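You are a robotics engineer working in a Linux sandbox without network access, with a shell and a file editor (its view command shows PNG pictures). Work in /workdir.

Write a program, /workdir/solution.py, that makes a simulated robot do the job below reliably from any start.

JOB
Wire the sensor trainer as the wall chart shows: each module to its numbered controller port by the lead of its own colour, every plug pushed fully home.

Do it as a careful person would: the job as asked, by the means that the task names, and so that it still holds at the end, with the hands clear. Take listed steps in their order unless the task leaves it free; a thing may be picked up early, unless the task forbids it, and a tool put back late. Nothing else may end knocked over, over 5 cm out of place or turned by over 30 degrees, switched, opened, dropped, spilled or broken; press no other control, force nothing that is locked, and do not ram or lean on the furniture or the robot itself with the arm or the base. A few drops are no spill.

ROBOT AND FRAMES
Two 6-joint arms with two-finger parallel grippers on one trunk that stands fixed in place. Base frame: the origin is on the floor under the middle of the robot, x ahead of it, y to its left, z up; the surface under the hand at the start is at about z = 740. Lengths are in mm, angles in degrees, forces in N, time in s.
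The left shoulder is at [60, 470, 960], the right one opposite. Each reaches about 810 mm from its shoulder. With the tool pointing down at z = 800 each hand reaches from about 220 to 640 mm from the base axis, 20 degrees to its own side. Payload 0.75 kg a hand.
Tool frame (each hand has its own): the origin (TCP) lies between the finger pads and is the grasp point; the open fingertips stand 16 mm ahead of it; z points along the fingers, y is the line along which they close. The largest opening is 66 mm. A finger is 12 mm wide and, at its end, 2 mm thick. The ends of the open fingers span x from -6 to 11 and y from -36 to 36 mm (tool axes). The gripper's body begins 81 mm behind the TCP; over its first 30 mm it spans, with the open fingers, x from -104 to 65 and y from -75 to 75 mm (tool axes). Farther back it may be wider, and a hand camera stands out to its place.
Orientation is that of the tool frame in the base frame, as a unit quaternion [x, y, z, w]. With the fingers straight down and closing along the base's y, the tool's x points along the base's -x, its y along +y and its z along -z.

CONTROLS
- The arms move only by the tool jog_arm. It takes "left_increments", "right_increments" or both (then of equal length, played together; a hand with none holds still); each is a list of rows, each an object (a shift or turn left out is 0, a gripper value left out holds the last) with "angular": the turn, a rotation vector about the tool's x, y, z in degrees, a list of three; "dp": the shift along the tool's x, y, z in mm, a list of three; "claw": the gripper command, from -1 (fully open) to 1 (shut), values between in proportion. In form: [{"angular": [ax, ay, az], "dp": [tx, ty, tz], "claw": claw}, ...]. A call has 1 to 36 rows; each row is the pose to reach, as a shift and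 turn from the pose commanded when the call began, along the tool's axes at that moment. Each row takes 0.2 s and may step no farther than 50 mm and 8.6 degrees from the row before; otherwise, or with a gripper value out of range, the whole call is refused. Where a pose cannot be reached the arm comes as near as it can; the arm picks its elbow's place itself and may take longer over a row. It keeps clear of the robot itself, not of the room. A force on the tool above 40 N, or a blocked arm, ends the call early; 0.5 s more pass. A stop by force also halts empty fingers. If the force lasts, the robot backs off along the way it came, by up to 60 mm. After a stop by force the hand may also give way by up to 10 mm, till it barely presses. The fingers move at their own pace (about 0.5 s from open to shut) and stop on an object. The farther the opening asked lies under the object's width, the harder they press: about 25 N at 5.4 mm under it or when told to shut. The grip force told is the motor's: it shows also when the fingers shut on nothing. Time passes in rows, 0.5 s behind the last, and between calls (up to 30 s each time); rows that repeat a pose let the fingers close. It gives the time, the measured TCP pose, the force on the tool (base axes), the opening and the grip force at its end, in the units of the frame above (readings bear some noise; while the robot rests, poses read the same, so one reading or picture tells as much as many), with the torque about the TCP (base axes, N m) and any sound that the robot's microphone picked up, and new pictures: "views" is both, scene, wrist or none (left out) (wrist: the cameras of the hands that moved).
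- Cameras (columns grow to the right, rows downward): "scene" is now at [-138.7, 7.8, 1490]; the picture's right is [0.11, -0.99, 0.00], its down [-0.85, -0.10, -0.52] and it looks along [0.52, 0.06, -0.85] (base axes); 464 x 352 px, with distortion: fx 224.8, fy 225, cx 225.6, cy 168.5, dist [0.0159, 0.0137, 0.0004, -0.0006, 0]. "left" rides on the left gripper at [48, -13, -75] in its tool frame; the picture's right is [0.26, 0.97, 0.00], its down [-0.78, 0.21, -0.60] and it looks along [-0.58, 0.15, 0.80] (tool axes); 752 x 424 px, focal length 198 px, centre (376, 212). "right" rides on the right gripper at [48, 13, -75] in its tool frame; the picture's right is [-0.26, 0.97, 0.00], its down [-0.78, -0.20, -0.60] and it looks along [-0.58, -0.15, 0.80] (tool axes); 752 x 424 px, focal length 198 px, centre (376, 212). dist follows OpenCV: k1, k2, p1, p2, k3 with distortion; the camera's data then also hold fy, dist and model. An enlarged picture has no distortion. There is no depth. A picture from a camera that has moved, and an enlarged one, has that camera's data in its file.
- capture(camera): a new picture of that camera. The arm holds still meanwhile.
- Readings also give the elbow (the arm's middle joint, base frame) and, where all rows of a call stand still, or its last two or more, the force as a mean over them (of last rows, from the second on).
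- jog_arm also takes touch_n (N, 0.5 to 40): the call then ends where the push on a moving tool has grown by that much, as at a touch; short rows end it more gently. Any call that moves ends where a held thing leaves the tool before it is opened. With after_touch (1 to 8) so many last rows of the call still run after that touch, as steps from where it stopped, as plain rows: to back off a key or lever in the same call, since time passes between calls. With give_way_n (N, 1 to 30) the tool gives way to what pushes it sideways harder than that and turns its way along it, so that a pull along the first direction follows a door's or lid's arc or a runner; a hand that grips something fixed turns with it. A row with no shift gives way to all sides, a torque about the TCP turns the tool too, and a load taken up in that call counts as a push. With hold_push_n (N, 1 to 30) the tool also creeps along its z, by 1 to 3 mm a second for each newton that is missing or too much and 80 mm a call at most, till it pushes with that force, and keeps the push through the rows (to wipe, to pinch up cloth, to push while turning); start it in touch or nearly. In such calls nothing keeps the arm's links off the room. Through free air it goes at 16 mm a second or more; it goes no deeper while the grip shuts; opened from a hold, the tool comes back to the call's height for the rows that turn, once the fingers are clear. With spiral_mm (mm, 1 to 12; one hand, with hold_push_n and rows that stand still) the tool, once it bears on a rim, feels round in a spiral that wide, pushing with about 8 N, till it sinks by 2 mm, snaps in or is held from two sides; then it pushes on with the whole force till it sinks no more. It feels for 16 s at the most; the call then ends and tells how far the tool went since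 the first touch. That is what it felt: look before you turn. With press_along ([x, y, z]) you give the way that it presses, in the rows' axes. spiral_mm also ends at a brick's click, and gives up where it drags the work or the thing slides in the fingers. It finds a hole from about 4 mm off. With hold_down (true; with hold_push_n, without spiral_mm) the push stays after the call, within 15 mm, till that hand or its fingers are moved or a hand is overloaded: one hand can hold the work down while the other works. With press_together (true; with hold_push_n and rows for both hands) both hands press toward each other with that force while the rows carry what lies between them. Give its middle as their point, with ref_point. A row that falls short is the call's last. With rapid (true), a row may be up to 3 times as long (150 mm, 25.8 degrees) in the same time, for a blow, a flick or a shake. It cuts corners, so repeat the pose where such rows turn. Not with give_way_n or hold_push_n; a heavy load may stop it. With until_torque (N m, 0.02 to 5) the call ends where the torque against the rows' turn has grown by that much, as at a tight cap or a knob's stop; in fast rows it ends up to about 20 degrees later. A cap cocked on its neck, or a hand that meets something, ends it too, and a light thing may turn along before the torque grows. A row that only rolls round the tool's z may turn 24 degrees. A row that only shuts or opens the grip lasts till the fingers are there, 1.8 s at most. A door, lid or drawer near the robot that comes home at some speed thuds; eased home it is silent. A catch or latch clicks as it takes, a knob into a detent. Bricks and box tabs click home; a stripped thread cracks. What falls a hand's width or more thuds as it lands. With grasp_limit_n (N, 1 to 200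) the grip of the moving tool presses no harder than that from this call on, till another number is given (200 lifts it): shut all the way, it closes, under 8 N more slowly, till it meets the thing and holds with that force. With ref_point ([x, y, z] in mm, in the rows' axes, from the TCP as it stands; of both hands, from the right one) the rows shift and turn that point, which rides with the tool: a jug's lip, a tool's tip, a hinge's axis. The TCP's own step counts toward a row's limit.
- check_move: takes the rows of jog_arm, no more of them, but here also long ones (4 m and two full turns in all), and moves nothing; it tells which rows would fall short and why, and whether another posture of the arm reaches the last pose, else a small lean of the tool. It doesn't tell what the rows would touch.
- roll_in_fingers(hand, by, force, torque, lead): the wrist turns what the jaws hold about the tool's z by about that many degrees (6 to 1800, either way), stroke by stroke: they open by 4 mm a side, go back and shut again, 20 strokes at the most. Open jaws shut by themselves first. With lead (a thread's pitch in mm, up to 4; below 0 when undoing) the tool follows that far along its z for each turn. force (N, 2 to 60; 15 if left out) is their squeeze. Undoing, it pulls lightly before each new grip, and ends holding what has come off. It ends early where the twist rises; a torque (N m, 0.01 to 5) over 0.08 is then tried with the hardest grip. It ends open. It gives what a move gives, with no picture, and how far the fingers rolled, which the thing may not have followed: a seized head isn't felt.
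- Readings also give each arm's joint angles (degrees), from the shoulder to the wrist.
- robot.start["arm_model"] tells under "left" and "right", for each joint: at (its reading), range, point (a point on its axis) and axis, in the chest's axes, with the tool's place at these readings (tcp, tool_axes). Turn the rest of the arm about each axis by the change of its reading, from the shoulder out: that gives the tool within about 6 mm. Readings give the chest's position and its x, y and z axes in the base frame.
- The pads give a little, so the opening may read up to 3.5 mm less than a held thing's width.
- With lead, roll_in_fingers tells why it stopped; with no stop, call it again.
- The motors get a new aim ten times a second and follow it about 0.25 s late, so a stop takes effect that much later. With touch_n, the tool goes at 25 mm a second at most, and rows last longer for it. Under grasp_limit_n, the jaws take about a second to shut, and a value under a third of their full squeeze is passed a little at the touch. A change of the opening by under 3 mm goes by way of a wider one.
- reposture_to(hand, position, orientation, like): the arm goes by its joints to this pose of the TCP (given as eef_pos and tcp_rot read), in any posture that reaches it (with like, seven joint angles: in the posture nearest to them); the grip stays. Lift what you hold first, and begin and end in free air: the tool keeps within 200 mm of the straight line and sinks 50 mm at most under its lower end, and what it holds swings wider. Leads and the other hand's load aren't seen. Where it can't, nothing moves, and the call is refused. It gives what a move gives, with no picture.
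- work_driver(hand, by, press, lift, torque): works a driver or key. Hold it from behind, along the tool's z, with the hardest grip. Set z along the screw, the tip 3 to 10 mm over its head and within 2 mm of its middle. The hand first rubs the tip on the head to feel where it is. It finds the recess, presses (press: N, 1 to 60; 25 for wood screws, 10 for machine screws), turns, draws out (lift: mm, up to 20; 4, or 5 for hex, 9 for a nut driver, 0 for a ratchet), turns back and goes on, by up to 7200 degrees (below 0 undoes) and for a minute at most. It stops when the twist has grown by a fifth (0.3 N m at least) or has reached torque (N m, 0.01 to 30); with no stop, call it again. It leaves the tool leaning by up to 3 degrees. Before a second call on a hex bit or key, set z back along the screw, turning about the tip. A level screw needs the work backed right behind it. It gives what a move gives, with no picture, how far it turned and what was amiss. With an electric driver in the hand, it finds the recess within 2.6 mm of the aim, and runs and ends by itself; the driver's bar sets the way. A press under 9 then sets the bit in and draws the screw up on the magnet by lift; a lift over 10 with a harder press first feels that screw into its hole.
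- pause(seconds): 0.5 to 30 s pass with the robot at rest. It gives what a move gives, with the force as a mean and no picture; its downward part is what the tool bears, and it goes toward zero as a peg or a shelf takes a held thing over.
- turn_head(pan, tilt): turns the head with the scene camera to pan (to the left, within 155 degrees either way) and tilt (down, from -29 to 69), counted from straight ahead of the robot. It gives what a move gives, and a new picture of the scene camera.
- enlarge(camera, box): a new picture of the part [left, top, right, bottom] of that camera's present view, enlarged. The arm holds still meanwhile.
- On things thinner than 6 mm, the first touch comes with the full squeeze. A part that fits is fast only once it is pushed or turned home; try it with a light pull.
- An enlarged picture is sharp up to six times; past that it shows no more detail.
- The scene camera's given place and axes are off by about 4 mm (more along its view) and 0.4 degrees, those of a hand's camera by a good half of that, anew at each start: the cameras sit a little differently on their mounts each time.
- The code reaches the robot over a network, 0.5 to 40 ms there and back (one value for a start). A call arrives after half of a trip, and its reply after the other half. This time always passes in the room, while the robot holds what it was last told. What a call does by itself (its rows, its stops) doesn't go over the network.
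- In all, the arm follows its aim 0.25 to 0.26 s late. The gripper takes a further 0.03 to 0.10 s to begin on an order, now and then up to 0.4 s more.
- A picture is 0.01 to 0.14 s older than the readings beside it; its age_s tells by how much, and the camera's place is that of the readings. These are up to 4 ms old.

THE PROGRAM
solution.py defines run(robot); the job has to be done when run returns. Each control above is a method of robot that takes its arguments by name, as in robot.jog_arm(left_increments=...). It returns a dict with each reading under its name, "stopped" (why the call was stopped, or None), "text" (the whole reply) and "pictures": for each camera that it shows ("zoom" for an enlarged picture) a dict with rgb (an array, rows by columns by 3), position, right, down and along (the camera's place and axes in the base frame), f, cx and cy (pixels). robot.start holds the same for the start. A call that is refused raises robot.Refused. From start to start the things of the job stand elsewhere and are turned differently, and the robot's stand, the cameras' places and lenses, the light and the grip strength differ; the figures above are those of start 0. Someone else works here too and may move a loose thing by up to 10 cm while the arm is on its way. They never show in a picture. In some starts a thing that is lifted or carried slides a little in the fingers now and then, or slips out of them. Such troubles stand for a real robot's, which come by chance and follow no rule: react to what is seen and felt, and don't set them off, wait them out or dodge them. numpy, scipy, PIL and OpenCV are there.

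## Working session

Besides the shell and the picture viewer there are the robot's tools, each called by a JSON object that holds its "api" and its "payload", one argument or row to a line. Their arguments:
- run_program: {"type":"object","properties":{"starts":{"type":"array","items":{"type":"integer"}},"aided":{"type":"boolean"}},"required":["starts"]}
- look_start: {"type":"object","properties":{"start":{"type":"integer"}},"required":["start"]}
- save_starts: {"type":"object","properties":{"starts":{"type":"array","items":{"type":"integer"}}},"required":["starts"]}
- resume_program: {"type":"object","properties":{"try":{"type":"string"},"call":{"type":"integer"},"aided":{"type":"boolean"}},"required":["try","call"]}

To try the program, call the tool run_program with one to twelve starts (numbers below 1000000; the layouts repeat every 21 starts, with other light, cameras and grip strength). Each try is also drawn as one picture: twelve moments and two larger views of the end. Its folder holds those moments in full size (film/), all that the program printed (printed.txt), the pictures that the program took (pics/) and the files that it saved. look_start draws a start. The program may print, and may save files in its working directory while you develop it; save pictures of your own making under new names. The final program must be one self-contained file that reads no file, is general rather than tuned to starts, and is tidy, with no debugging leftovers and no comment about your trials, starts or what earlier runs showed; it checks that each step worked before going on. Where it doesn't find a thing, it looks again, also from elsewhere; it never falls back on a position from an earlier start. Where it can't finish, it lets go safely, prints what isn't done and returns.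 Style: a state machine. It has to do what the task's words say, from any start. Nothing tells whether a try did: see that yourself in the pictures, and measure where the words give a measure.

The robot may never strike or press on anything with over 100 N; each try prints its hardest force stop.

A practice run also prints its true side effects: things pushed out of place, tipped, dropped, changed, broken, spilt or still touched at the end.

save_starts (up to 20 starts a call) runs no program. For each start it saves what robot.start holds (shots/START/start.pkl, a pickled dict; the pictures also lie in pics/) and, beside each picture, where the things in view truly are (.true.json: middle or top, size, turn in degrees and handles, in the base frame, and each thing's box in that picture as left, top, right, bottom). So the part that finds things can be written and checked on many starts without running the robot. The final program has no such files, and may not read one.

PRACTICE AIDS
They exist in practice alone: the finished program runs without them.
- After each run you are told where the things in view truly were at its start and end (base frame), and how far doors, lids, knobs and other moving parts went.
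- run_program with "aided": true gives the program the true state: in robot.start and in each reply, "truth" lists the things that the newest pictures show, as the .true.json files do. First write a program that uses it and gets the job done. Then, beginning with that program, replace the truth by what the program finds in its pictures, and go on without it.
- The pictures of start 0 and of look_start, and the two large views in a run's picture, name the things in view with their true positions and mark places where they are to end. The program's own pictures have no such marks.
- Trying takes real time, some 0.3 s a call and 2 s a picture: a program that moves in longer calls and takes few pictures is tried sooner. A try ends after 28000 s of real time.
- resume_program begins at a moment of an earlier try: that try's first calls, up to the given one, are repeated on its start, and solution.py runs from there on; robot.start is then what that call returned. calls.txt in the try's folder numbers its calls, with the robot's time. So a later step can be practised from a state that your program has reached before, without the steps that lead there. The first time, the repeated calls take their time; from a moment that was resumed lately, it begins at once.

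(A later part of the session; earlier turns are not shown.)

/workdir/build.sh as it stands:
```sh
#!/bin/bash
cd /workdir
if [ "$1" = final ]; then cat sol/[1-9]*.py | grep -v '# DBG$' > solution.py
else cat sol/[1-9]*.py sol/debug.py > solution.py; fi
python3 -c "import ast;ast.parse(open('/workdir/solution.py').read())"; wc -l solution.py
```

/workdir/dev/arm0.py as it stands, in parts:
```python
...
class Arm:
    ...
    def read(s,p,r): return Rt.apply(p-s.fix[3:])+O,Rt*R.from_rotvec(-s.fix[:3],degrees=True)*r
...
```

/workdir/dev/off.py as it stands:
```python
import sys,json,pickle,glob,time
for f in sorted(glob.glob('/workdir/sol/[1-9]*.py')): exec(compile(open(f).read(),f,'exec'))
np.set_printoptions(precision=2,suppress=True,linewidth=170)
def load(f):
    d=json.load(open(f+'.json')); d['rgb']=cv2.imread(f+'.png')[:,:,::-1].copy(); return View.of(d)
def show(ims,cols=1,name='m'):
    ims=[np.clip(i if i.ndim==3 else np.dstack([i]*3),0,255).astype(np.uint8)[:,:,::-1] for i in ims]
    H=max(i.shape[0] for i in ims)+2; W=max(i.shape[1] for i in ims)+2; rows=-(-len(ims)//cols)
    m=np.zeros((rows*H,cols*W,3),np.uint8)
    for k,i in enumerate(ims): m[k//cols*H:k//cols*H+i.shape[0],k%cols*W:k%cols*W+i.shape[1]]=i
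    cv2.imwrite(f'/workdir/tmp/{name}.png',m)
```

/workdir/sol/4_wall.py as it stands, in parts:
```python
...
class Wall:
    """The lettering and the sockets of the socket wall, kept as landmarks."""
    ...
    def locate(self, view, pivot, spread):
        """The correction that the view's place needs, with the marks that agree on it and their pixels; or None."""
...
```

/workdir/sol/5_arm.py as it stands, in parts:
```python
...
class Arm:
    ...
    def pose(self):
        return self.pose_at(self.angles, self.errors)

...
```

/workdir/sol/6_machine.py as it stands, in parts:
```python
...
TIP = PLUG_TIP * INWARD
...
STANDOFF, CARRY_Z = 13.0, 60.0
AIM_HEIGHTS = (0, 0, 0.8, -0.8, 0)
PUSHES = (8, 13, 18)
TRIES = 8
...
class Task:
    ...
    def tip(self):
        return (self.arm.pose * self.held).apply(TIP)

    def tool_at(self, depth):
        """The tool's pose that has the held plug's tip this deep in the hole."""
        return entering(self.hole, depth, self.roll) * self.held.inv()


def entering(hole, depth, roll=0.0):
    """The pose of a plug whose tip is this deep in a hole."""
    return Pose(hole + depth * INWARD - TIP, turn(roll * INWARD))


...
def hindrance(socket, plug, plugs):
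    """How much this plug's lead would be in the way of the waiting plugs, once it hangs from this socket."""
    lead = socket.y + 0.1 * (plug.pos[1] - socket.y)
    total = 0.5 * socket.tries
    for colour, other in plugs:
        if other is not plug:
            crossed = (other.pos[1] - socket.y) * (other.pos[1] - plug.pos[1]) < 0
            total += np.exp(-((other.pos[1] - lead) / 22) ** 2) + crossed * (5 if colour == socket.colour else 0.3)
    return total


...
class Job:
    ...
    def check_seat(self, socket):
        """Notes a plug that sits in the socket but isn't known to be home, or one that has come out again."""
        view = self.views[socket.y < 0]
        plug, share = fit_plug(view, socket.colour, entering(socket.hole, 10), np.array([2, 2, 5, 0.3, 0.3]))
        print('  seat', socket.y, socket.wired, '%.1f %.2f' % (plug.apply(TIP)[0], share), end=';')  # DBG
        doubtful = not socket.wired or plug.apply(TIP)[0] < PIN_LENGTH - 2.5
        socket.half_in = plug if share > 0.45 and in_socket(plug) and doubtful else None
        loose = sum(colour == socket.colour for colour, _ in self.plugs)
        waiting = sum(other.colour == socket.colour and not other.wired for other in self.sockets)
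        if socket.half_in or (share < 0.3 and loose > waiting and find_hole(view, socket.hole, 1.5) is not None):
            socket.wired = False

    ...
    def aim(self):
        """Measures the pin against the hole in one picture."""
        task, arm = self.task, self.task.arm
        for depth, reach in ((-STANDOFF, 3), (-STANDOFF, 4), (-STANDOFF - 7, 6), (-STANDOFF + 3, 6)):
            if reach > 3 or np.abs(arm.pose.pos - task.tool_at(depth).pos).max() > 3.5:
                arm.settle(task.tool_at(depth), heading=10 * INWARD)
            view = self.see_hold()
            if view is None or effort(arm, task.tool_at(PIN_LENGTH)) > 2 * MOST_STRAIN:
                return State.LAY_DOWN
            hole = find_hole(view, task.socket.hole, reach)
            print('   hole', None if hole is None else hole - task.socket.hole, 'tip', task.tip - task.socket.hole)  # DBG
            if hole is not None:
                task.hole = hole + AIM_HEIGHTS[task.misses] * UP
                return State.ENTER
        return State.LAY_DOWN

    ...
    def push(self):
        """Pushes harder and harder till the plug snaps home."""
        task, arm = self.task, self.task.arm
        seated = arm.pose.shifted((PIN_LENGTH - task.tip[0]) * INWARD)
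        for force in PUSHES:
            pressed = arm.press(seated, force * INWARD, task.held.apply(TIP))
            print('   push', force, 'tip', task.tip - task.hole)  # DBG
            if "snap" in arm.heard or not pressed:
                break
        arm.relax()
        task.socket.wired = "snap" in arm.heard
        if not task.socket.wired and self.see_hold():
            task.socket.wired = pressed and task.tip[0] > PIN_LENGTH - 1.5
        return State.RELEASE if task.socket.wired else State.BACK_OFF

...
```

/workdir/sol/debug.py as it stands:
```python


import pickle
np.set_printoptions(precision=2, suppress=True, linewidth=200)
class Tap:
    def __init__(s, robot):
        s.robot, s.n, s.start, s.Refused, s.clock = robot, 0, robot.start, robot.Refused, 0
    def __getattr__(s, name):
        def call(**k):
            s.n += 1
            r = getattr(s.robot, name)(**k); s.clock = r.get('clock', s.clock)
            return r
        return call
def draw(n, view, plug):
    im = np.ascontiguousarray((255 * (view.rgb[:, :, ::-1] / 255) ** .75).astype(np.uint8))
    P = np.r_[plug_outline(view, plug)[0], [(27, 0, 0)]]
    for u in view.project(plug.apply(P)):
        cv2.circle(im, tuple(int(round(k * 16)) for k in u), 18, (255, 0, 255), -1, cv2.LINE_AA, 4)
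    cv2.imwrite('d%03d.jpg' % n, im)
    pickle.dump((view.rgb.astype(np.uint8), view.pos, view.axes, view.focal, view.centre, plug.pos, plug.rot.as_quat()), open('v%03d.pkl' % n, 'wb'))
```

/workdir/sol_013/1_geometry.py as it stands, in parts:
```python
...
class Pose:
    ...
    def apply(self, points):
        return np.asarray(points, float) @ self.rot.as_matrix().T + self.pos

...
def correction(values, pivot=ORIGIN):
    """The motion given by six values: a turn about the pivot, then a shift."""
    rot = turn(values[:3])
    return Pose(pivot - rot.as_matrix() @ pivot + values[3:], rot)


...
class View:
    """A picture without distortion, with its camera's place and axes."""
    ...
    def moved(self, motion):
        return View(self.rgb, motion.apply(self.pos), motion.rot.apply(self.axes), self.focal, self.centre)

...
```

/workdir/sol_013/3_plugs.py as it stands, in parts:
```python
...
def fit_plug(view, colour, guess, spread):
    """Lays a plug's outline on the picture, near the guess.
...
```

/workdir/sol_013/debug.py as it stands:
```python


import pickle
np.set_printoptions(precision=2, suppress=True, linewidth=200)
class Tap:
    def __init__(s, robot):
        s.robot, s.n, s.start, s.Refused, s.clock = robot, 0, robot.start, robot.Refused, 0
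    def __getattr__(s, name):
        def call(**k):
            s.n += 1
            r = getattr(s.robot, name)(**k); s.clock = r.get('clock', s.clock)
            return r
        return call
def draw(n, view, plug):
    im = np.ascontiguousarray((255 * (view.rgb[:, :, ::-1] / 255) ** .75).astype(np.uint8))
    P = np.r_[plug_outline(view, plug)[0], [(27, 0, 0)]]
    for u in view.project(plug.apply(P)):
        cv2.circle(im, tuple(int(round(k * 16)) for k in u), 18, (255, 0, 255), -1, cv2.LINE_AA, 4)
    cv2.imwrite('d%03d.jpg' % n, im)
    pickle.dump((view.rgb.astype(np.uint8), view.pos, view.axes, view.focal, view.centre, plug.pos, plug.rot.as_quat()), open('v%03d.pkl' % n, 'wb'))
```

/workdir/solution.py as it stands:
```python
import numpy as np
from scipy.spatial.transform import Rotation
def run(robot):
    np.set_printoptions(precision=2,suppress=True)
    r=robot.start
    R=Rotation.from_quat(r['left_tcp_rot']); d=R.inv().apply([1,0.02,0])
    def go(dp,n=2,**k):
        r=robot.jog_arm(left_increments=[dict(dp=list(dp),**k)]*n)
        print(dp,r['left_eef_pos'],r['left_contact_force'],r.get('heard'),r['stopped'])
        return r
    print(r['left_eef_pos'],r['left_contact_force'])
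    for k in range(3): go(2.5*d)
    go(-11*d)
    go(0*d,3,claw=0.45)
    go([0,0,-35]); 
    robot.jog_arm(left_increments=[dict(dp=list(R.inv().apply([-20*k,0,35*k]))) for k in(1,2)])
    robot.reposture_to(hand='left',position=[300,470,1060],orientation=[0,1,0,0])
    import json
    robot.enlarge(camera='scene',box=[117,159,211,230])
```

View /workdir/tmp/m.png

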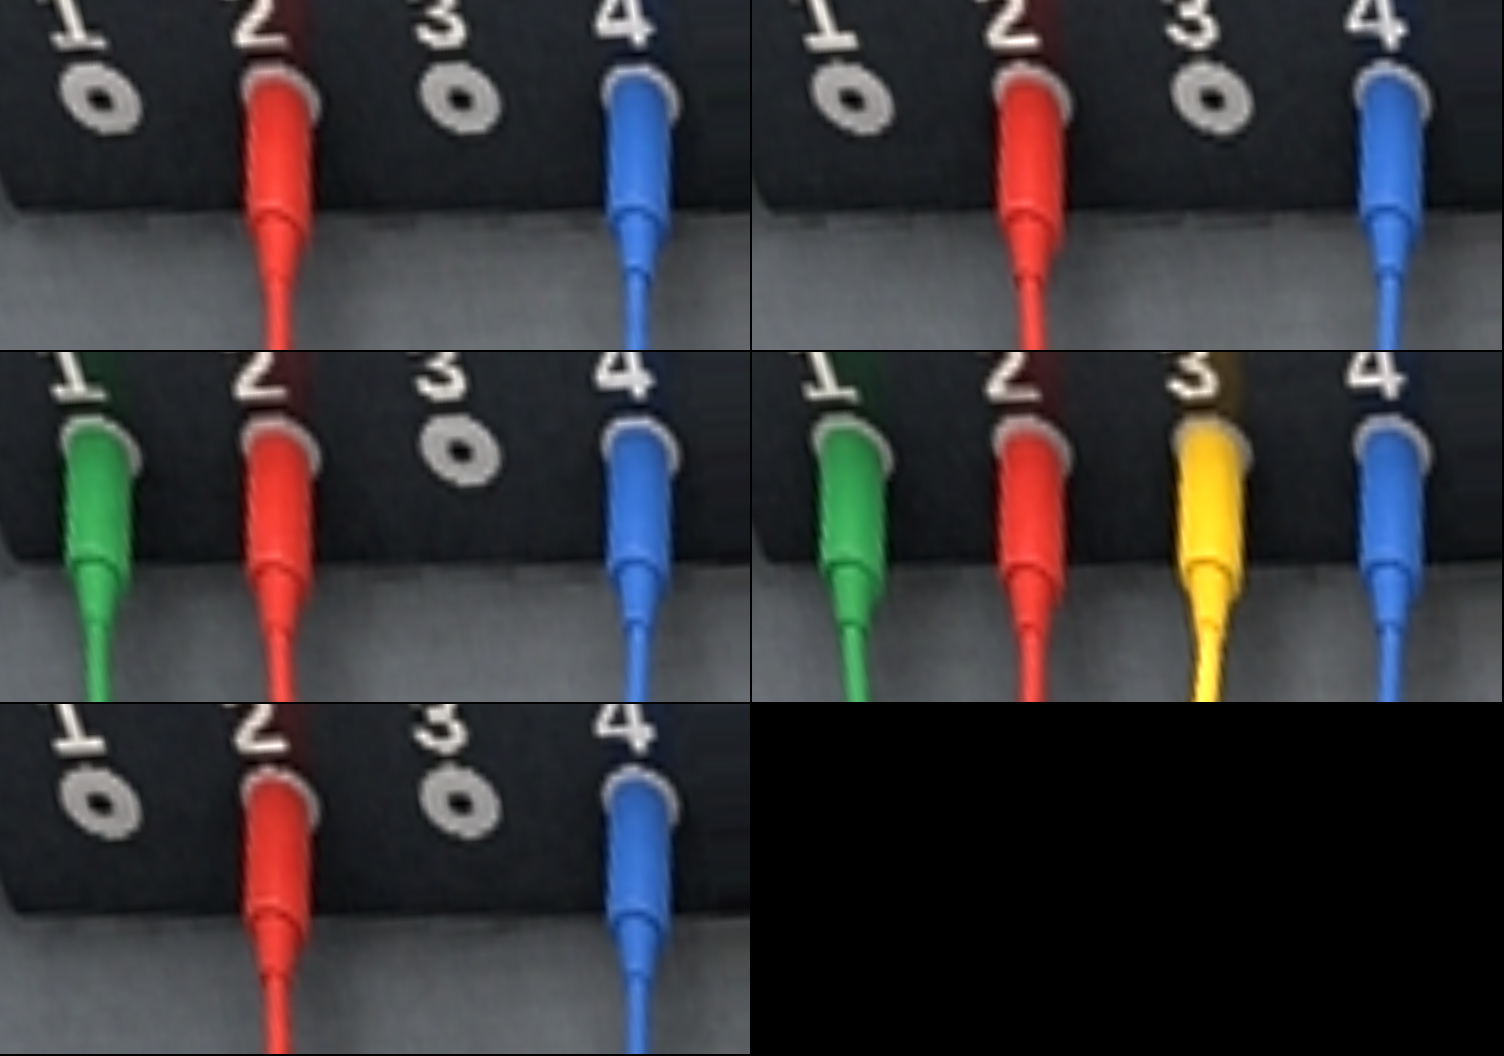

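```bash
cd /workdir; cat > dev/g6.py <<'E'
exec(open('/workdir/dev/off.py').read())
SO=[('red',320),('red',54),('yellow',245),('yellow',18),('blue',170),('blue',-18),('green',-170),('green',90),('white',-245),('white',-90),('orange',-320),('orange',-54)]
import io,contextlib
for d in sys.argv[1:]:
    vs,tp,tq=pickle.load(open(d+'/wall.pkl','rb'))
    TR=Pose(tp,Rotation.from_quat(tq)); wall=Wall([View(*v) for v in vs])
    num=lambda f:int(f.split('/')[-1].split('_')[0])
    zs=[f[:-5] for f in sorted(glob.glob(d+'/pics/*_zoom.json'),key=num)][-2:]
    V=[]
    for f,s in zip(zs,(1,-1)):
        v=load(f).moved(TR.inv()); pv=np.array([0,180.*s,0])
        with contextlib.redirect_stdout(io.StringIO()): V.append(v.moved(correction(wall.locate(v,pv,np.array([.2,.2,2,6,6,.5]))[0],pv)))
    for sp in ([2,2,5,.3,.3],[.3,.5,5,.2,.05],[.1,.5,5,.2,.02]):
      for g in (10,13):
        out=[]
        for c,y in SO:
            p,sh=fit_plug(V[y<0],c,entering(np.array([0,y,28.]),g),np.array(sp)); out.append('%5.1f/%.2f'%(p.apply(TIP)[0],sh))
        print(d[-7:],g,' '.join(out),sp)
E
python3 dev/g6.py runs/015_start0 runs/015_start8
```

```text
_start0 10  14.1/0.59  13.5/0.72  13.4/0.63  13.8/0.71  13.5/0.64  13.7/0.73  14.3/0.59  13.7/0.67  14.0/0.84  14.9/0.71  13.8/0.72  12.7/0.74 [2, 2, 5, 0.3, 0.3]
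_start0 13  14.1/0.59  13.4/0.71  13.4/0.63  13.9/0.78  13.4/0.65  13.7/0.73  14.0/0.65  13.9/0.70  14.0/0.84  14.8/0.77  13.7/0.70  12.7/0.79 [2, 2, 5, 0.3, 0.3]
_start0 10  14.0/0.66  13.4/0.72  13.2/0.58  13.8/0.72  13.5/0.59  13.5/0.72  14.0/0.65  13.7/0.64  13.8/0.85  15.0/0.77  13.8/0.70  12.7/0.77 [0.3, 0.5, 5, 0.2, 0.05]
_start0 13  14.1/0.61  13.5/0.69  13.1/0.66  13.7/0.71  13.5/0.59  13.5/0.70  13.9/0.58  13.5/0.62  14.0/0.84  15.0/0.79  13.6/0.73  12.7/0.78 [0.3, 0.5, 5, 0.2, 0.05]
_start0 10  13.6/0.55  13.4/0.68  13.0/0.64  13.4/0.67  13.6/0.61  13.2/0.65  13.6/0.58  13.3/0.55  13.7/0.79  15.1/0.74  13.6/0.67  12.3/0.69 [0.1, 0.5, 5, 0.2, 0.02]
_start0 13  13.6/0.54  13.3/0.69  13.0/0.58  13.3/0.66  13.2/0.59  13.3/0.64  13.7/0.56  13.3/0.57  13.7/0.80  15.1/0.73  13.5/0.67  12.3/0.70 [0.1, 0.5, 5, 0.2, 0.02]
_start8 10  14.1/0.65  12.6/0.72  13.8/0.64  13.9/0.74  13.2/0.61  13.8/0.70  14.0/0.65  13.7/0.68  12.6/0.84  14.3/0.76  13.2/0.69  14.1/0.77 [2, 2, 5, 0.3, 0.3]
_start8 13  13.9/0.64  12.8/0.68  13.9/0.64  13.7/0.71  13.2/0.59  13.6/0.68  14.0/0.65  13.9/0.63  12.6/0.85  14.3/0.76  13.1/0.72  14.0/0.78 [2, 2, 5, 0.3, 0.3]
_start8 10  13.9/0.65  12.7/0.64  13.8/0.59  13.6/0.69  13.2/0.57  13.8/0.67  14.0/0.67  13.9/0.69  12.6/0.85  14.5/0.73  13.0/0.64  14.0/0.74 [0.3, 0.5, 5, 0.2, 0.05]
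_start8 13  14.0/0.65  12.6/0.67  13.7/0.65  13.9/0.68  12.9/0.60  13.6/0.71  13.7/0.64  13.8/0.65  12.6/0.84  14.4/0.76  12.9/0.67  14.0/0.74 [0.3, 0.5, 5, 0.2, 0.05]
_start8 10  13.7/0.56  12.5/0.66  13.7/0.54  13.4/0.64  13.2/0.61  13.1/0.58  13.8/0.61  13.3/0.62  12.3/0.81  14.5/0.74  12.9/0.64  13.7/0.71 [0.1, 0.5, 5, 0.2, 0.02]
_start8 13  13.7/0.58  12.5/0.68  13.8/0.50  13.5/0.62  13.2/0.64  13.1/0.56  13.5/0.60  13.4/0.63  12.4/0.81  14.5/0.77  12.9/0.67  13.7/0.64 [0.1, 0.5, 5, 0.2, 0.02]
```

```bash
cd /workdir; python3 - <<'E'
p='sol/6_machine.py'; s=open(p).read()
s=s.replace("PUSHES = (8, 13, 18)","PUSHES = (12, 16, 20)")
s=s.replace('''            if "snap" in arm.heard or not pressed:
''','''            if not pressed or ("snap" in arm.heard and task.tip[0] > PIN_LENGTH):
''')
s=s.replace('''"""Pushes harder and harder till the plug snaps home."""''','''"""Pushes harder and harder till the plug has snapped in and sits against the wall."""''')
s=s.replace("np.array([2, 2, 5, 0.3, 0.3])","np.array([0.5, 0.5, 5, 0.2, 0.1])")
s=s.replace("plug.apply(TIP)[0] < PIN_LENGTH - 2.5","plug.apply(TIP)[0] < PIN_LENGTH - 2")
s=s.replace("total = 0.5 * socket.tries","total = 0.5 * max(socket.tries - 1, 0)")
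s=s.replace('''        for depth, reach in ((-STANDOFF, 3), (-STANDOFF, 4), (-STANDOFF - 7, 6), (-STANDOFF + 3, 6)):
            if reach > 3 or np.abs(arm.pose.pos - task.tool_at(depth).pos).max() > 3.5:
''','''        for depth, reach in ((-STANDOFF, 4), (-STANDOFF - 7, 7), (-STANDOFF + 3, 7)):
            if np.abs(arm.pose.pos - task.tool_at(depth).pos).max() > 3:
''')
open(p,'w').write(s)
E
./build.sh
```

```text
1195 solution.py
```

{"api": "run_program", "payload": {
  "starts": [106,107,108,109,110,111,112,114,115,118,121,124]
}}

```text
start 106: the program ran to its end; ended at 390 s after 349 calls; force stops 0; side effects: none; picture: runs/017_start106/film.png
truly, at the start (base frame, mm): red patch lead middle [301.0, 213.0, 754.0]; red plug middle [422.0, 242.0, 758.0], turned -89.0 degrees; red plug middle [423.0, 190.0, 758.0], turned -89.0 degrees; yellow patch lead middle [299.0, 332.0, 754.0]; yellow plug middle [419.0, 360.0, 758.0], turned -89.0 degrees; yellow plug middle [421.0, 308.0, 758.0], turned -89.0 degrees; blue patch lead middle [304.0, 96.0, 754.0]; blue plug middle [425.0, 124.0, 758.0], turned -89.0 degrees; blue plug middle [426.0, 72.0, 758.0], turned -89.0 degrees; green patch lead middle [307.0, -23.0, 754.0]; green plug middle [427.0, 6.0, 758.0], turned -89.0 degrees; green plug middle [429.0, -46.0, 758.0], turned -89.0 degrees; white patch lead middle [312.0, -259.0, 754.0]; white plug middle [433.0, -230.0, 758.0], turned -89.0 degrees; white plug middle [434.0, -282.0, 758.0], turned -89.0 degrees; orange patch lead middle [309.0, -140.0, 754.0]
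truly, at the end (base frame, mm): red patch lead middle [385.0, 216.0, 767.0]; red plug middle [479.0, 360.0, 780.0], turned -88.0 degrees; yellow patch lead middle [377.0, 178.0, 766.0]; yellow plug middle [481.0, 286.0, 780.0], turned -89.0 degrees; yellow plug middle [488.0, 59.0, 780.0], turned -89.0 degrees; blue patch lead middle [374.0, 111.0, 763.0]; blue plug middle [483.0, 210.0, 780.0], turned -88.0 degrees; blue plug middle [489.0, 23.0, 780.0], turned -89.0 degrees; green patch lead middle [389.0, 1.0, 766.0]; green plug middle [493.0, -129.0, 780.0], turned -88.0 degrees; white patch lead middle [377.0, -131.0, 765.0]; white plug middle [491.0, -49.0, 780.0], turned -88.0 degrees; white plug middle [495.0, -204.0, 780.0], turned -88.0 degrees; orange patch lead middle [394.0, -148.0, 767.0]; orange plug middle [490.0, -13.0, 780.0], turned -88.0 degrees; orange plug middle [497.0, -279.0, 780.0], turned -88.0 degrees
.25  0.57 -0.44 -0.24 -0.31  0.26]
   plug 0.81 [ -70.14 -207.05    5.81] [ 0.75 -0.66  0.03] moved [-0.79 -1.23 -0.27]
   heel off [-2.47 -1.47  3.3 ]
   330 move right [ -75.49 -202.02   47.25] err [-0.52 -0.05 -0.89] [-0.16  0.35 -0.  ] F [ 0.7  1.4 -4.8] gap 10.6
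   held 0.56 [-0.57 -0.63 14.48] tilt 23.2 yaw -0.3 tip [-25.39  -0.75  25.1 ]
331 CARRY 370.0 orange its module
   seating 0.0 0
   332 settle right [ -47.74 -320.11   40.82] err [-0.52 -0.68 -0.27] [0.04 0.29 0.08] F [-4.  -3.1  1.3] gap 10.6 [ 0.16  0.03 -0.02 -0.83 -0.07  0.98]
   locate 5 3 3 [-0.09  0.01  0.02 -0.19  0.44 -0.12]
333 AIM 373.5 orange its module
   held 0.53 [-0.18 -0.51 13.67] tilt 24.6 yaw -0.4 tip [-24.72  -0.69  24.93]
   hole [ 0.   -0.05  0.64] tip [-15.11  -0.85  -0.28]
334 ENTER 373.5 orange its module
   335 settle right [ -41.11 -317.86   45.24] err [-0.73  0.95  0.04] [ 0.16 -0.11 -0.04] F [-4.8 -2.1  1.7] gap 10.6 [-0.15  0.07 -0.17  0.28  0.21 -0.51]
   creep -7 [ 0.14 -0.87 -1.02] across 1.17
   creep -4.5 [0.89 0.81 0.87] across 1.45
   creep -2 [0.71 0.18 0.06] across 0.45
   mouth [-0.78  0.22 -0.18] across 0.55 [-5.4 -1.8  3.5]
   340 press right [ -29.12 -319.31   40.87] err [ 2.29  1.05 -0.1 ] [-0.02 -0.28  0.4 ] F [-7.9 -0.5 -2.2] gap 10.8
   entered [3.8  0.53 0.04]
340 PUSH 380.4 orange its module
   heard snap stopped None 
   341 press right [ -19.72 -319.18   41.39] err [-0.8   0.13  0.52] [ 0.14 -0.02  0.04] F [-21.2  -3.6   2.4] gap 10.6
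   push 12 tip [13.21  0.71  0.57]
   342 press right [ -19.25 -318.93   41.45] err [-0.33  0.38  0.58] [-0.07 -0.05 -0.14] F [-27.   -3.    3.8] gap 10.6
   push 16 tip [13.68  0.82  0.65]
   343 press right [ -18.93 -319.21   41.63] err [-0.    0.1   0.76] [-0.09  0.08 -0.02] F [-32.8  -6.4   4.2] gap 10.6
   push 20 tip [13.98  0.6   0.75]
344 RELEASE 385.3 orange its module
   346 move right [ -72.7  -320.89  141.8 ] err [ 1.41 -1.89 -1.99] [-0.   -0.1  -0.09] F [ 5.   3.2 -3. ] gap 17.6
346 SURVEY 388.4 orange its module
   locate 13 12 12 [-0.01 -0.   -0.04 -0.    0.07  0.19]
   locate 14 13 13 [-0.   -0.   -0.05 -0.01 -0.1   0.01]
  plugs [] [498.62  37.51 749.04]
  seat 320 True 13.9 0.66;  seat 54 True 13.9 0.66;  seat -320 True 14.0 0.69;  seat -54 True 14.0 0.73;  seat 245 True 13.8 0.63;  seat 18 True 13.9 0.66;  seat -170 True 14.0 0.67;  seat 90 True 13.7 0.60;  seat 170 True 13.8 0.65;  seat -18 True 13.7 0.71;  seat -245 True 14.3 0.76;  seat -90 True 15.3 0.79;
349 CHOOSE 390.2
349 REPORT 390.2

start 107: the program ran to its end; ended at 535 s after 472 calls; force stops 1, the hardest at 40 N; side effects: none; picture: runs/017_start107/film.png
truly, at the start (base frame, mm): red patch lead middle [360.0, 188.0, 754.0]; red plug middle [481.0, 215.0, 758.0], turned -89.0 degrees; red plug middle [481.0, 163.0, 758.0], turned -89.0 degrees; yellow patch lead middle [358.0, 306.0, 754.0]; yellow plug middle [479.0, 333.0, 758.0], turned -89.0 degrees; yellow plug middle [480.0, 281.0, 758.0], turned -89.0 degrees; blue patch lead middle [361.0, 70.0, 754.0]; blue plug middle [482.0, 97.0, 758.0], turned -89.0 degrees; blue plug middle [483.0, 45.0, 758.0], turned -89.0 degrees; green patch lead middle [362.0, -49.0, 754.0]; green plug middle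 [483.0, -21.0, 758.0], turned -89.0 degrees; green plug middle [484.0, -73.0, 758.0], turned -89.0 degrees; white patch lead middle [365.0, -285.0, 754.0]; white plug middle [486.0, -257.0, 758.0], turned -89.0 degrees; orange patch lead middle [364.0, -166.0, 754.0]; orange plug middle [485.0, -139.0, 758.0], turned -89.0 degrees
truly, at the end (base frame, mm): red patch lead middle [449.0, 197.0, 766.0]; red plug middle [548.0, 333.0, 780.0], turned -90.0 degrees; red plug middle [548.0, 67.0, 780.0], turned -90.0 degrees; yellow patch lead middle [440.0, 146.0, 767.0]; yellow plug middle [548.0, 258.0, 780.0], turned -90.0 degrees; yellow plug middle [548.0, 32.0, 780.0], turned -91.0 degrees; blue patch lead middle [435.0, 88.0, 763.0]; blue plug middle [547.0, 183.0, 780.0], turned -90.0 degrees; blue plug middle [548.0, -4.0, 780.0], turned -90.0 degrees; green patch lead middle [447.0, -24.0, 766.0]; green plug middle [548.0, 103.0, 780.0], turned -90.0 degrees; green plug middle [549.0, -157.0, 780.0], turned -90.0 degrees; white patch lead middle [433.0, -156.0, 765.0]; white plug middle [548.0, -77.0, 780.0], turned -90.0 degrees; white plug middle [549.0, -232.0, 780.0], turned -90.0 degrees; orange patch lead middle [449.0, -173.0, 768.0]
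76 1.18 0.39] [-0.18 -0.06 -0.08] F [-5.  -2.   2.1] gap 10.8 [-0.2  -0.13  0.33  0.43 -0.32 -0.54]
   creep -7 [-0.58 -1.07  0.54] across 1.17
   creep -4.5 [-0.26 -0.1  -1.52] across 1.46
   creep -2 [ 0.99 -0.03  0.2 ] across 0.67
   mouth [-0.32  0.3   0.36] across 0.29 [-5.9 -2.3  1. ]
   455 press right [ -29.86 -320.27   40.92] err [ 1.1   0.25 -0.98] [-0.39  0.04  0.35] F [-10.6  -1.4  -5.1] gap 10.8
   entered [ 2.46  0.32 -0.82]
455 BACK_OFF 517.4 orange its module
   456 move right [ -47.64 -322.08   40.2 ] err [-1.31 -1.81 -0.72] [-0.09  0.1  -0.28] F [ 6.3  2.7 -3.9] gap 10.8
456 AIM 518.5 orange its module
   held 0.60 [ 0.53 -0.76 13.71] tilt 24.5 yaw -0.5 tip [-24.05  -0.98  24.89]
   hole [ 0.   -0.83 -0.01] tip [-15.34  -2.66  -0.45]
457 ENTER 518.5 orange its module
   458 settle right [ -40.66 -319.33   45.18] err [-1.02 -0.2   0.98] [-0.11 -0.16 -0.  ] F [-4.6 -2.   2.4] gap 10.8 [-0.1   0.28 -0.34  0.55  0.08 -0.55]
   creep -7 [-0.15  0.06 -0.96] across 0.92
   creep -4.5 [ 0.84  0.67 -0.6 ] across 0.80
   creep -2 [ 0.49 -0.65  0.26] across 0.77
   mouth [-1.04 -0.18 -0.12] across 0.67 [-9.8 -3.5  3.9]
   463 press right [ -28.78 -320.49   40.11] err [ 1.43 -0.43  0.19] [ 0.07 -0.16  0.28] F [-7.1  1.  -1.2] gap 10.8
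   entered [ 3.46 -0.15  0.31]
463 PUSH 525.5 orange its module
   heard snap stopped None 
   464 press right [ -18.47 -320.57   40.18] err [-0.23 -0.08  0.07] [-0.06  0.    0.35] F [-21.5  -3.8   0.3] gap 10.8
   push 12 tip [13.77 -0.05  0.38]
   465 press right [ -18.37 -320.47   40.07] err [-0.13  0.02 -0.05] [-0.12 -0.11  0.1 ] F [-27.2  -3.3   0.5] gap 10.8
   push 16 tip [13.89 -0.1   0.33]
   466 press right [ -18.28 -320.36   40.07] err [-0.04  0.12 -0.04] [-0.15 -0.    0.22] F [-28.9  -1.8   0.3] gap 10.8
   push 20 tip [13.96  0.06  0.27]
467 RELEASE 530.3 orange its module
   469 move right [ -75.3  -323.09  141.24] err [-1.05 -1.5  -0.13] [ 0.1  -0.02 -0.23] F [ 5.8  2.1 -2.8] gap 17.8
469 SURVEY 533.4 orange its module
   locate 14 12 12 [-0.   -0.   -0.05 -0.    0.1   0.24]
   locate 15 13 13 [-0.05 -0.   -0.05 -0.08 -0.08  0.1 ]
  plugs [] [568.94   8.11 749.9 ]
  seat 320 True 13.5 0.62;  seat 54 True 13.3 0.64;  seat -320 True 14.2 0.66;  seat -54 True 13.8 0.82;  seat 245 True 13.9 0.59;  seat 18 True 13.4 0.62;  seat -170 True 13.6 0.49;  seat 90 True 13.2 0.57;  seat 170 True 13.3 0.64;  seat -18 True 13.2 0.62;  seat -245 True 13.9 0.74;  seat -90 True 15.0 0.72;
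472 CHOOSE 535.1
472 REPORT 535.1

start 108: the program ran to its end; ended at 384 s after 339 calls; force stops 0; side effects: none; picture: runs/017_start108/film.png
truly, at the start (base frame, mm): red patch lead middle [356.0, 279.0, 754.0]; red plug middle [478.0, 302.0, 758.0], turned -91.0 degrees; red plug middle [477.0, 250.0, 758.0], turned -91.0 degrees; yellow patch lead middle [359.0, 397.0, 754.0]; yellow plug middle [481.0, 420.0, 758.0], turned -91.0 degrees; yellow plug middle [479.0, 368.0, 758.0], turned -91.0 degrees; blue patch lead middle [354.0, 161.0, 754.0]; blue plug middle [475.0, 184.0, 758.0], turned -91.0 degrees; blue plug middle [474.0, 132.0, 758.0], turned -91.0 degrees; green patch lead middle [351.0, 43.0, 754.0]; green plug middle [473.0, 67.0, 758.0], turned -91.0 degrees; green plug middle [472.0, 14.0, 758.0], turned -91.0 degrees; white patch lead middle [346.0, -193.0, 754.0]; white plug middle [468.0, -169.0, 758.0], turned -91.0 degrees; white plug middle [467.0, -222.0, 758.0], turned -91.0 degrees; orange patch lead middle [348.0, -75.0, 754.0]
truly, at the end (base frame, mm): red patch lead middle [439.0, 283.0, 767.0]; red plug middle [537.0, 151.0, 780.0], turned -91.0 degrees; yellow patch lead middle [430.0, 231.0, 767.0]; yellow plug middle [536.0, 115.0, 780.0], turned -91.0 degrees; blue patch lead middle [425.0, 173.0, 763.0]; blue plug middle [536.0, 79.0, 780.0], turned -91.0 degrees; green patch lead middle [435.0, 62.0, 765.0]; green plug middle [535.0, -72.0, 780.0], turned -92.0 degrees; white patch lead middle [419.0, -71.0, 765.0]; white plug middle [536.0, 7.0, 780.0], turned -90.0 degrees; white plug middle [534.0, -148.0, 780.0], turned -90.0 degrees; orange patch lead middle [435.0, -87.0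, 767.0]; orange plug middle [536.0, 43.0, 780.0], turned -90.0 degrees; orange plug middle [533.0, -223.0, 780.0], turned -90.0 degrees
ule
   319 settle right [ -72.22 -201.2    19.35] err [-0.06  1.56  2.53] [-0.06 -0.25 -0.02] F [-5.9 -4.5  6. ] gap 18.2 [-0.19  0.07  0.34  0.18 -0.39 -0.15]
   plug 0.82 [ -69.05 -204.99    5.94] [ 0.79 -0.61  0.  ] moved [-0.42  0.46  0.21]
   heel off [0.25 0.86 2.4 ]
   322 move right [ -71.27 -200.7    45.7 ] err [ 0.25  0.1  -1.75] [0.13 0.08 0.14] F [ 1.4 -0.3 -4.6] gap 10.8
   held 0.55 [ 1.14 -0.77 14.62] tilt 22.3 yaw -0.4 tip [-23.84  -0.94  24.87]
323 CARRY 366.1 orange its module
   seating 0.0 0
   324 settle right [ -44.65 -319.42   41.94] err [ 0.84 -0.09 -0.02] [-0.11  0.1  -0.1 ] F [-4.7 -4.6  1.3] gap 10.8 [ 0.05 -0.15  0.32 -0.12 -0.31  0.13]
   locate 5 4 4 [ 0.04  0.01 -0.04  0.09  0.38  0.03]
   learn right cost 1 slop [-0.03 -0.    0.02 -0.04  0.2  -0.01] jump [0.08 0.07 0.02] [-0.43 -0.05  0.42  0.46 -0.12 -1.11  1.71 -1.07  0.93  0.01 -0.24 -0.02  0.12 -0.14 -1.71]
325 AIM 369.5 orange its module
   held 0.53 [ 1.59 -0.67 13.78] tilt 22.9 yaw -0.5 tip [-23.27  -0.93  24.3 ]
   hole [ 0.    0.24 -0.05] tip [-13.82  -0.     0.42]
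326 ENTER 369.5 orange its module
   327 settle right [ -37.98 -318.15   45.92] err [ 0.17  0.35 -0.05] [ 0.09  0.06 -0.02] F [-5.5 -2.7  1.9] gap 10.8 [ 0.02 -0.05  0.1  -0.21 -0.02  0.16]
   creep -7 [ 0.17 -0.71 -0.73] across 0.85
   creep -4.5 [ 0.65 -0.42 -0.82] across 0.50
   creep -2 [0.75 0.34 0.25] across 0.72
   mouth [-0.1   0.2   0.03] across 0.19 [-6.7 -4.1  2.7]
   332 press right [ -26.76 -319.88   41.41] err [ 3.2  -0.9  -0.68] [-0.17 -0.42  0.74] F [-10.   -1.3  -1.8] gap 10.8
   entered [ 4.25 -0.32  0.38]
332 PUSH 376.7 orange its module
   heard snap stopped None 
   333 press right [ -15.65 -320.09   41.47] err [ 1.36 -0.21  0.06] [-0.3  -0.48  0.41] F [-19.9  -4.3  -1.9] gap 10.8
   push 12 tip [15.47 -0.38  0.7 ]
334 RELEASE 379.4 orange its module
   336 move right [ -67.83 -319.46  142.97] err [ 1.43  0.41 -0.79] [-0.25 -0.08  0.13] F [ 7.   4.3 -3. ] gap 17.8
336 SURVEY 382.4 orange its module
   locate 15 13 13 [ 0.07 -0.   -0.14 -0.52  0.02  0.07]
   locate 16 14 14 [ 0.05 -0.   -0.14 -1.21  0.07 -0.3 ]
  plugs [] [550.16  92.89 752.49]
  seat 320 True 13.5 0.57;  seat 54 True 13.6 0.69;  seat -320 True 14.0 0.69;  seat -54 True 13.4 0.70;  seat 245 True 13.6 0.63;  seat 18 True 13.3 0.59;  seat -170 True 13.6 0.70;  seat 90 True 13.6 0.66;  seat 170 True 13.4 0.65;  seat -18 True 13.2 0.67;  seat -245 True 14.4 0.80;  seat -90 True 15.2 0.71;
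339 CHOOSE 384.1
339 REPORT 384.1

start 109: the program ran to its end; ended at 421 s after 372 calls; force stops 2, the hardest at 40 N; side effects: none; picture: runs/017_start109/film.png
truly, at the start (base frame, mm): red patch lead middle [300.0, 257.0, 754.0]; red plug middle [421.0, 286.0, 758.0], turned -89.0 degrees; red plug middle [422.0, 234.0, 758.0], turned -89.0 degrees; yellow patch lead middle [297.0, 376.0, 754.0]; yellow plug middle [418.0, 404.0, 758.0], turned -89.0 degrees; yellow plug middle [419.0, 352.0, 758.0], turned -89.0 degrees; blue patch lead middle [303.0, 140.0, 754.0]; blue plug middle [423.0, 168.0, 758.0], turned -89.0 degrees; blue plug middle [425.0, 116.0, 758.0], turned -89.0 degrees; green patch lead middle [305.0, 21.0, 754.0]; green plug middle [426.0, 50.0, 758.0], turned -89.0 degrees; green plug middle [427.0, -2.0, 758.0], turned -89.0 degrees; white patch lead middle [311.0, -215.0, 754.0]; white plug middle [431.0, -186.0, 758.0], turned -89.0 degrees; white plug middle [432.0, -238.0, 758.0], turned -89.0 degrees; orange patch lead middle [308.0, -96.0, 754.0]
truly, at the end (base frame, mm): red patch lead middle [382.0, 266.0, 767.0]; red plug middle [478.0, 404.0, 780.0], turned -88.0 degrees; red plug middle [486.0, 138.0, 780.0], turned -89.0 degrees; yellow patch lead middle [375.0, 214.0, 767.0]; yellow plug middle [479.0, 329.0, 780.0], turned -88.0 degrees; yellow plug middle [487.0, 103.0, 780.0], turned -89.0 degrees; blue patch lead middle [373.0, 155.0, 763.0]; blue plug middle [482.0, 254.0, 780.0], turned -88.0 degrees; blue plug middle [488.0, 66.0, 780.0], turned -89.0 degrees; green patch lead middle [388.0, 44.0, 766.0]; green plug middle [493.0, -86.0, 780.0], turned -88.0 degrees; white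 patch lead middle [376.0, -87.0, 766.0]; white plug middle [490.0, -6.0, 780.0], turned -88.0 degrees; white plug middle [495.0, -161.0, 780.0], turned -88.0 degrees; orange patch lead middle [393.0, -104.0, 767.0]; orange plug middle [489.0, 30.0, 780.0], turned -88.0 degrees
-203.48    6.86] [ 0.75 -0.67  0.01] moved [-0.3   0.28  0.1 ]
   heel off [ 0.56 -1.4   2.75]
   354 move right [ -72.43 -200.95   45.99] err [-0.3  -0.17 -2.31] [-0.26  0.15 -0.09] F [ 1.8  2.8 -3.3] gap 10.5
   held 0.54 [ 1.09 -0.8  14.22] tilt 22.5 yaw -0.3 tip [-23.85  -0.94  24.56]
355 CARRY 402.0 orange its module
   seating 0.0 0
   356 settle right [ -44.89 -317.83   41.35] err [ 0.55  1.4  -0.21] [ 0.1  -0.   -0.09] F [-5.7 -4.1  1.5] gap 10.5 [-0.1  -0.18  0.28 -0.11 -0.08 -0.09]
   locate 5 5 5 [-0.    0.24 -0.11 -0.86  0.5  -0.78]
   learn right cost 7 slop [-0.02  0.06  0.01  0.49  0.24  0.45] jump [-0.29  0.08 -0.35] [ -0.76  -0.28  -0.47   1.53   0.16   3.09 -11.57  -6.63  -2.1   -0.19   0.28   0.07   0.94   0.23  -1.51]
357 AIM 405.5 orange its module
   held 0.55 [ 1.18 -0.81 14.05] tilt 22.9 yaw -0.5 tip [-23.69  -1.06  24.56]
   hole [ 0.   -0.12  1.39] tip [-14.05   1.39  -0.29]
358 ENTER 405.5 orange its module
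   359 settle right [ -39.89 -319.33   46.74] err [-1.13 -0.71 -0.54] [-0.08  0.16  0.02] F [-5.7 -3.5  2.7] gap 10.5 [ 0.01  0.06 -0.2  -0.09 -0.02  0.11]
   creep -7 [ 0.6   0.31 -0.08] across 0.42
   creep -4.5 [-0.12  1.15  0.39] across 1.16
   creep -2 [-0.24 -0.66 -0.12] across 0.71
   mouth [-0.23  0.07 -0.01] across 0.14 [-5.8 -3.6  2.1]
   364 press right [ -27.13 -319.92   42.22] err [ 1.58 -0.59 -0.89] [-0.16 -0.1   0.48] F [-10.1  -2.4  -1.1] gap 10.5
   entered [ 4.29 -0.34 -0.52]
364 PUSH 412.6 orange its module
   heard snap stopped None 
   365 press right [ -17.52 -319.47   42.37] err [-0.1   0.45  0.16] [ 0.02 -0.36  0.02] F [-24.4  -5.4   2.6] gap 10.5
   push 12 tip [13.98  0.12 -0.16]
   366 press right [ -17.43 -319.35   42.48] err [-0.01  0.57  0.27] [-0.16 -0.11  0.33] F [-28.7  -6.3   1.1] gap 10.5
   push 16 tip [14.02  0.37 -0.19]
367 RELEASE 416.3 orange its module
   369 move right [ -71.17 -319.55  144.65] err [ 0.09  0.19 -0.18] [ 0.05 -0.04  0.23] F [ 6.6  4.5 -1.5] gap 17.5
369 SURVEY 419.4 orange its module
   locate 17 13 13 [ 0.05 -0.    0.06  0.02  0.04 -0.07]
   locate 16 13 13 [-0.08  0.    0.04 -0.04  0.03  0.48]
  plugs [] [492.23  76.14 746.95]
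  seat 320 True 13.9 0.63;  seat 54 True 13.5 0.63;  seat -320 True 14.1 0.65;  seat -54 True 13.5 0.69;  seat 245 True 13.0 0.67;  seat 18 True 13.3 0.64;  seat -170 True 13.8 0.65;  seat 90 True 13.8 0.71;  seat 170 True 13.5 0.58;  seat -18 True 13.6 0.66;  seat -245 True 14.1 0.83;  seat -90 True 15.1 0.58;
372 CHOOSE 421.0
372 REPORT 421.0

start 110: the program ran to its end; ended at 399 s after 356 calls; force stops 0; side effects: none; picture: runs/017_start110/film.png
truly, at the start (base frame, mm): red patch lead middle [311.0, 257.0, 754.0]; red plug middle [432.0, 284.0, 758.0], turned -89.0 degrees; red plug middle [433.0, 232.0, 758.0], turned -89.0 degrees; yellow patch lead middle [309.0, 375.0, 754.0]; yellow plug middle [430.0, 402.0, 758.0], turned -89.0 degrees; yellow plug middle [431.0, 350.0, 758.0], turned -89.0 degrees; blue patch lead middle [313.0, 139.0, 754.0]; blue plug middle [433.0, 166.0, 758.0], turned -89.0 degrees; blue plug middle [434.0, 114.0, 758.0], turned -89.0 degrees; green patch lead middle [314.0, 20.0, 754.0]; green plug middle [435.0, 48.0, 758.0], turned -89.0 degrees; green plug middle [436.0, -4.0, 758.0], turned -89.0 degrees; white patch lead middle [317.0, -216.0, 754.0]; white plug middle [438.0, -188.0, 758.0], turned -89.0 degrees; orange patch lead middle [316.0, -97.0, 754.0]; orange plug middle [437.0, -70.0, 758.0], turned -89.0 degrees
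truly, at the end (base frame, mm): red patch lead middle [392.0, 265.0, 766.0]; red plug middle [489.0, 402.0, 780.0], turned -89.0 degrees; red plug middle [493.0, 136.0, 780.0], turned -90.0 degrees; yellow patch lead middle [384.0, 214.0, 767.0]; yellow plug middle [490.0, 327.0, 780.0], turned -89.0 degrees; yellow plug middle [493.0, 100.0, 780.0], turned -90.0 degrees; blue patch lead middle [380.0, 155.0, 763.0]; blue plug middle [491.0, 252.0, 780.0], turned -89.0 degrees; blue plug middle [493.0, 64.0, 780.0], turned -90.0 degrees; green patch lead middle [393.0, 44.0, 766.0]; green plug middle [496.0, -88.0, 780.0], turned -89.0 degrees; white patch lead middle [380.0, -87.0, 766.0]; white plug middle [495.0, -8.0, 780.0], turned -89.0 degrees; white plug middle [497.0, -163.0, 780.0], turned -89.0 degrees; orange patch lead middle [396.0, -105.0, 768.0]; orange plug middle [494.0, 28.0, 780.0], turned -89.0 degrees
   44.78] err [ 1.19  0.31 -2.09] [-0.24  0.35  0.29] F [ 0.3 -0.3 -4.7] gap 10.7
   held 0.61 [ 0.44 -0.63 13.62] tilt 23.5 yaw -0.4 tip [-24.32  -0.81  24.38]
338 CARRY 379.1 orange its module
   seating 0.0 0
   339 settle right [ -46.99 -319.62   39.66] err [-0.96 -0.3  -1.01] [-0.05 -0.07  0.02] F [-4.3 -3.1  2. ] gap 10.7 [-0.08 -0.02 -0.27  0.53  0.23 -0.57]
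   locate 5 5 5 [ 0.12  0.01 -0.07  0.64  1.15  1.15]
   learn right cost 10 slop [-0.09 -0.05  0.03 -0.55  0.68 -0.42] jump [0.38 0.25 0.54] [ 0.21  1.64 -0.54 -2.95  1.47  3.25 -4.61 -4.59 12.37 -0.08 -0.67 -0.43  2.53  3.42  1.2 ]
340 AIM 382.7 orange its module
   held 0.54 [ 0.31 -0.71 13.85] tilt 23.3 yaw -0.4 tip [-24.49  -0.9   24.52]
   hole [ 0.   -0.61 -0.83] tip [-14.23  -0.04  -0.37]
341 ENTER 382.7 orange its module
   342 settle right [ -37.68 -318.65   44.86] err [1.83 0.44 0.3 ] [-0.03 -0.07  0.06] F [-4.1 -3.9  2. ] gap 10.7 [ 0.07 -0.17  0.41 -0.12 -0.15  0.3 ]
   creep -7 [ 0.03 -0.    0.07] across 0.08
   creep -4.5 [-1.73 -0.85 -0.15] across 1.40
   creep -2 [-0.51 -0.53 -0.11] across 0.66
   mouth [-0.16 -0.17  0.65] across 0.52 [-5.1 -3.9  4. ]
   347 press right [ -26.28 -320.53   40.53] err [ 3.88 -1.18  0.64] [ 0.24 -0.58  0.01] F [-4.8 -0.1 -2.2] gap 10.7
   entered [ 6.04 -0.62  0.84]
347 PUSH 389.8 orange its module
   heard snap stopped None 
   348 press right [ -18.9  -321.23   40.18] err [-0.58 -0.71 -0.35] [ 0.05 -0.04  0.35] F [-21.8  -5.1  -0.7] gap 10.7
   push 12 tip [13.43 -1.11  0.52]
   349 press right [ -18.65 -321.16   40.11] err [-0.33 -0.63 -0.42] [-0.    0.05 -0.02] F [-27.9  -5.3   1.8] gap 10.7
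   push 16 tip [13.66 -1.26  0.4 ]
   350 press right [ -18.38 -321.47   40.15] err [-0.06 -0.94 -0.38] [-0.27 -0.2   0.16] F [-32.  -6.   1.] gap 10.7
   push 20 tip [13.98 -1.52  0.57]
351 RELEASE 394.7 orange its module
   353 move right [ -75.24 -319.8   140.94] err [-1.37  0.88 -1.28] [ 0.02  0.02 -0.02] F [ 6.   3.6 -2.7] gap 17.7
353 SURVEY 397.5 orange its module
   locate 16 13 13 [ 0.01 -0.    0.01  0.   -0.01  0.09]
   locate 16 13 13 [-0.02 -0.   -0.02  0.02 -0.02  0.11]
  plugs [] [496.79  76.59 756.17]
  seat 320 True 13.4 0.63;  seat 54 True 13.4 0.64;  seat -320 True 13.9 0.65;  seat -54 True 13.7 0.60;  seat 245 True 13.4 0.64;  seat 18 True 13.4 0.58;  seat -170 True 13.9 0.66;  seat 90 True 13.6 0.65;  seat 170 True 13.7 0.62;  seat -18 True 13.4 0.68;  seat -245 True 14.1 0.79;  seat -90 True 15.1 0.65;
356 CHOOSE 399.2
356 REPORT 399.2

start 111: the program ran to its end; ended at 421 s after 365 calls; force stops 0; side effects: none; picture: runs/017_start111/film.png
truly, at the start (base frame, mm): red patch lead middle [360.0, 301.0, 754.0]; red plug middle [481.0, 327.0, 758.0], turned -90.0 degrees; red plug middle [481.0, 275.0, 758.0], turned -90.0 degrees; yellow patch lead middle [359.0, 419.0, 754.0]; yellow plug middle [480.0, 445.0, 758.0], turned -90.0 degrees; yellow plug middle [480.0, 393.0, 758.0], turned -90.0 degrees; blue patch lead middle [360.0, 183.0, 754.0]; blue plug middle [481.0, 209.0, 758.0], turned -90.0 degrees; blue plug middle [482.0, 157.0, 758.0], turned -90.0 degrees; green patch lead middle [361.0, 64.0, 754.0]; green plug middle [482.0, 91.0, 758.0], turned -90.0 degrees; green plug middle [482.0, 39.0, 758.0], turned -90.0 degrees; white patch lead middle [362.0, -172.0, 754.0]; white plug middle [483.0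, -145.0, 758.0], turned -90.0 degrees; white plug middle [483.0, -197.0, 758.0], turned -90.0 degrees; orange patch lead middle [361.0, -53.0, 754.0]
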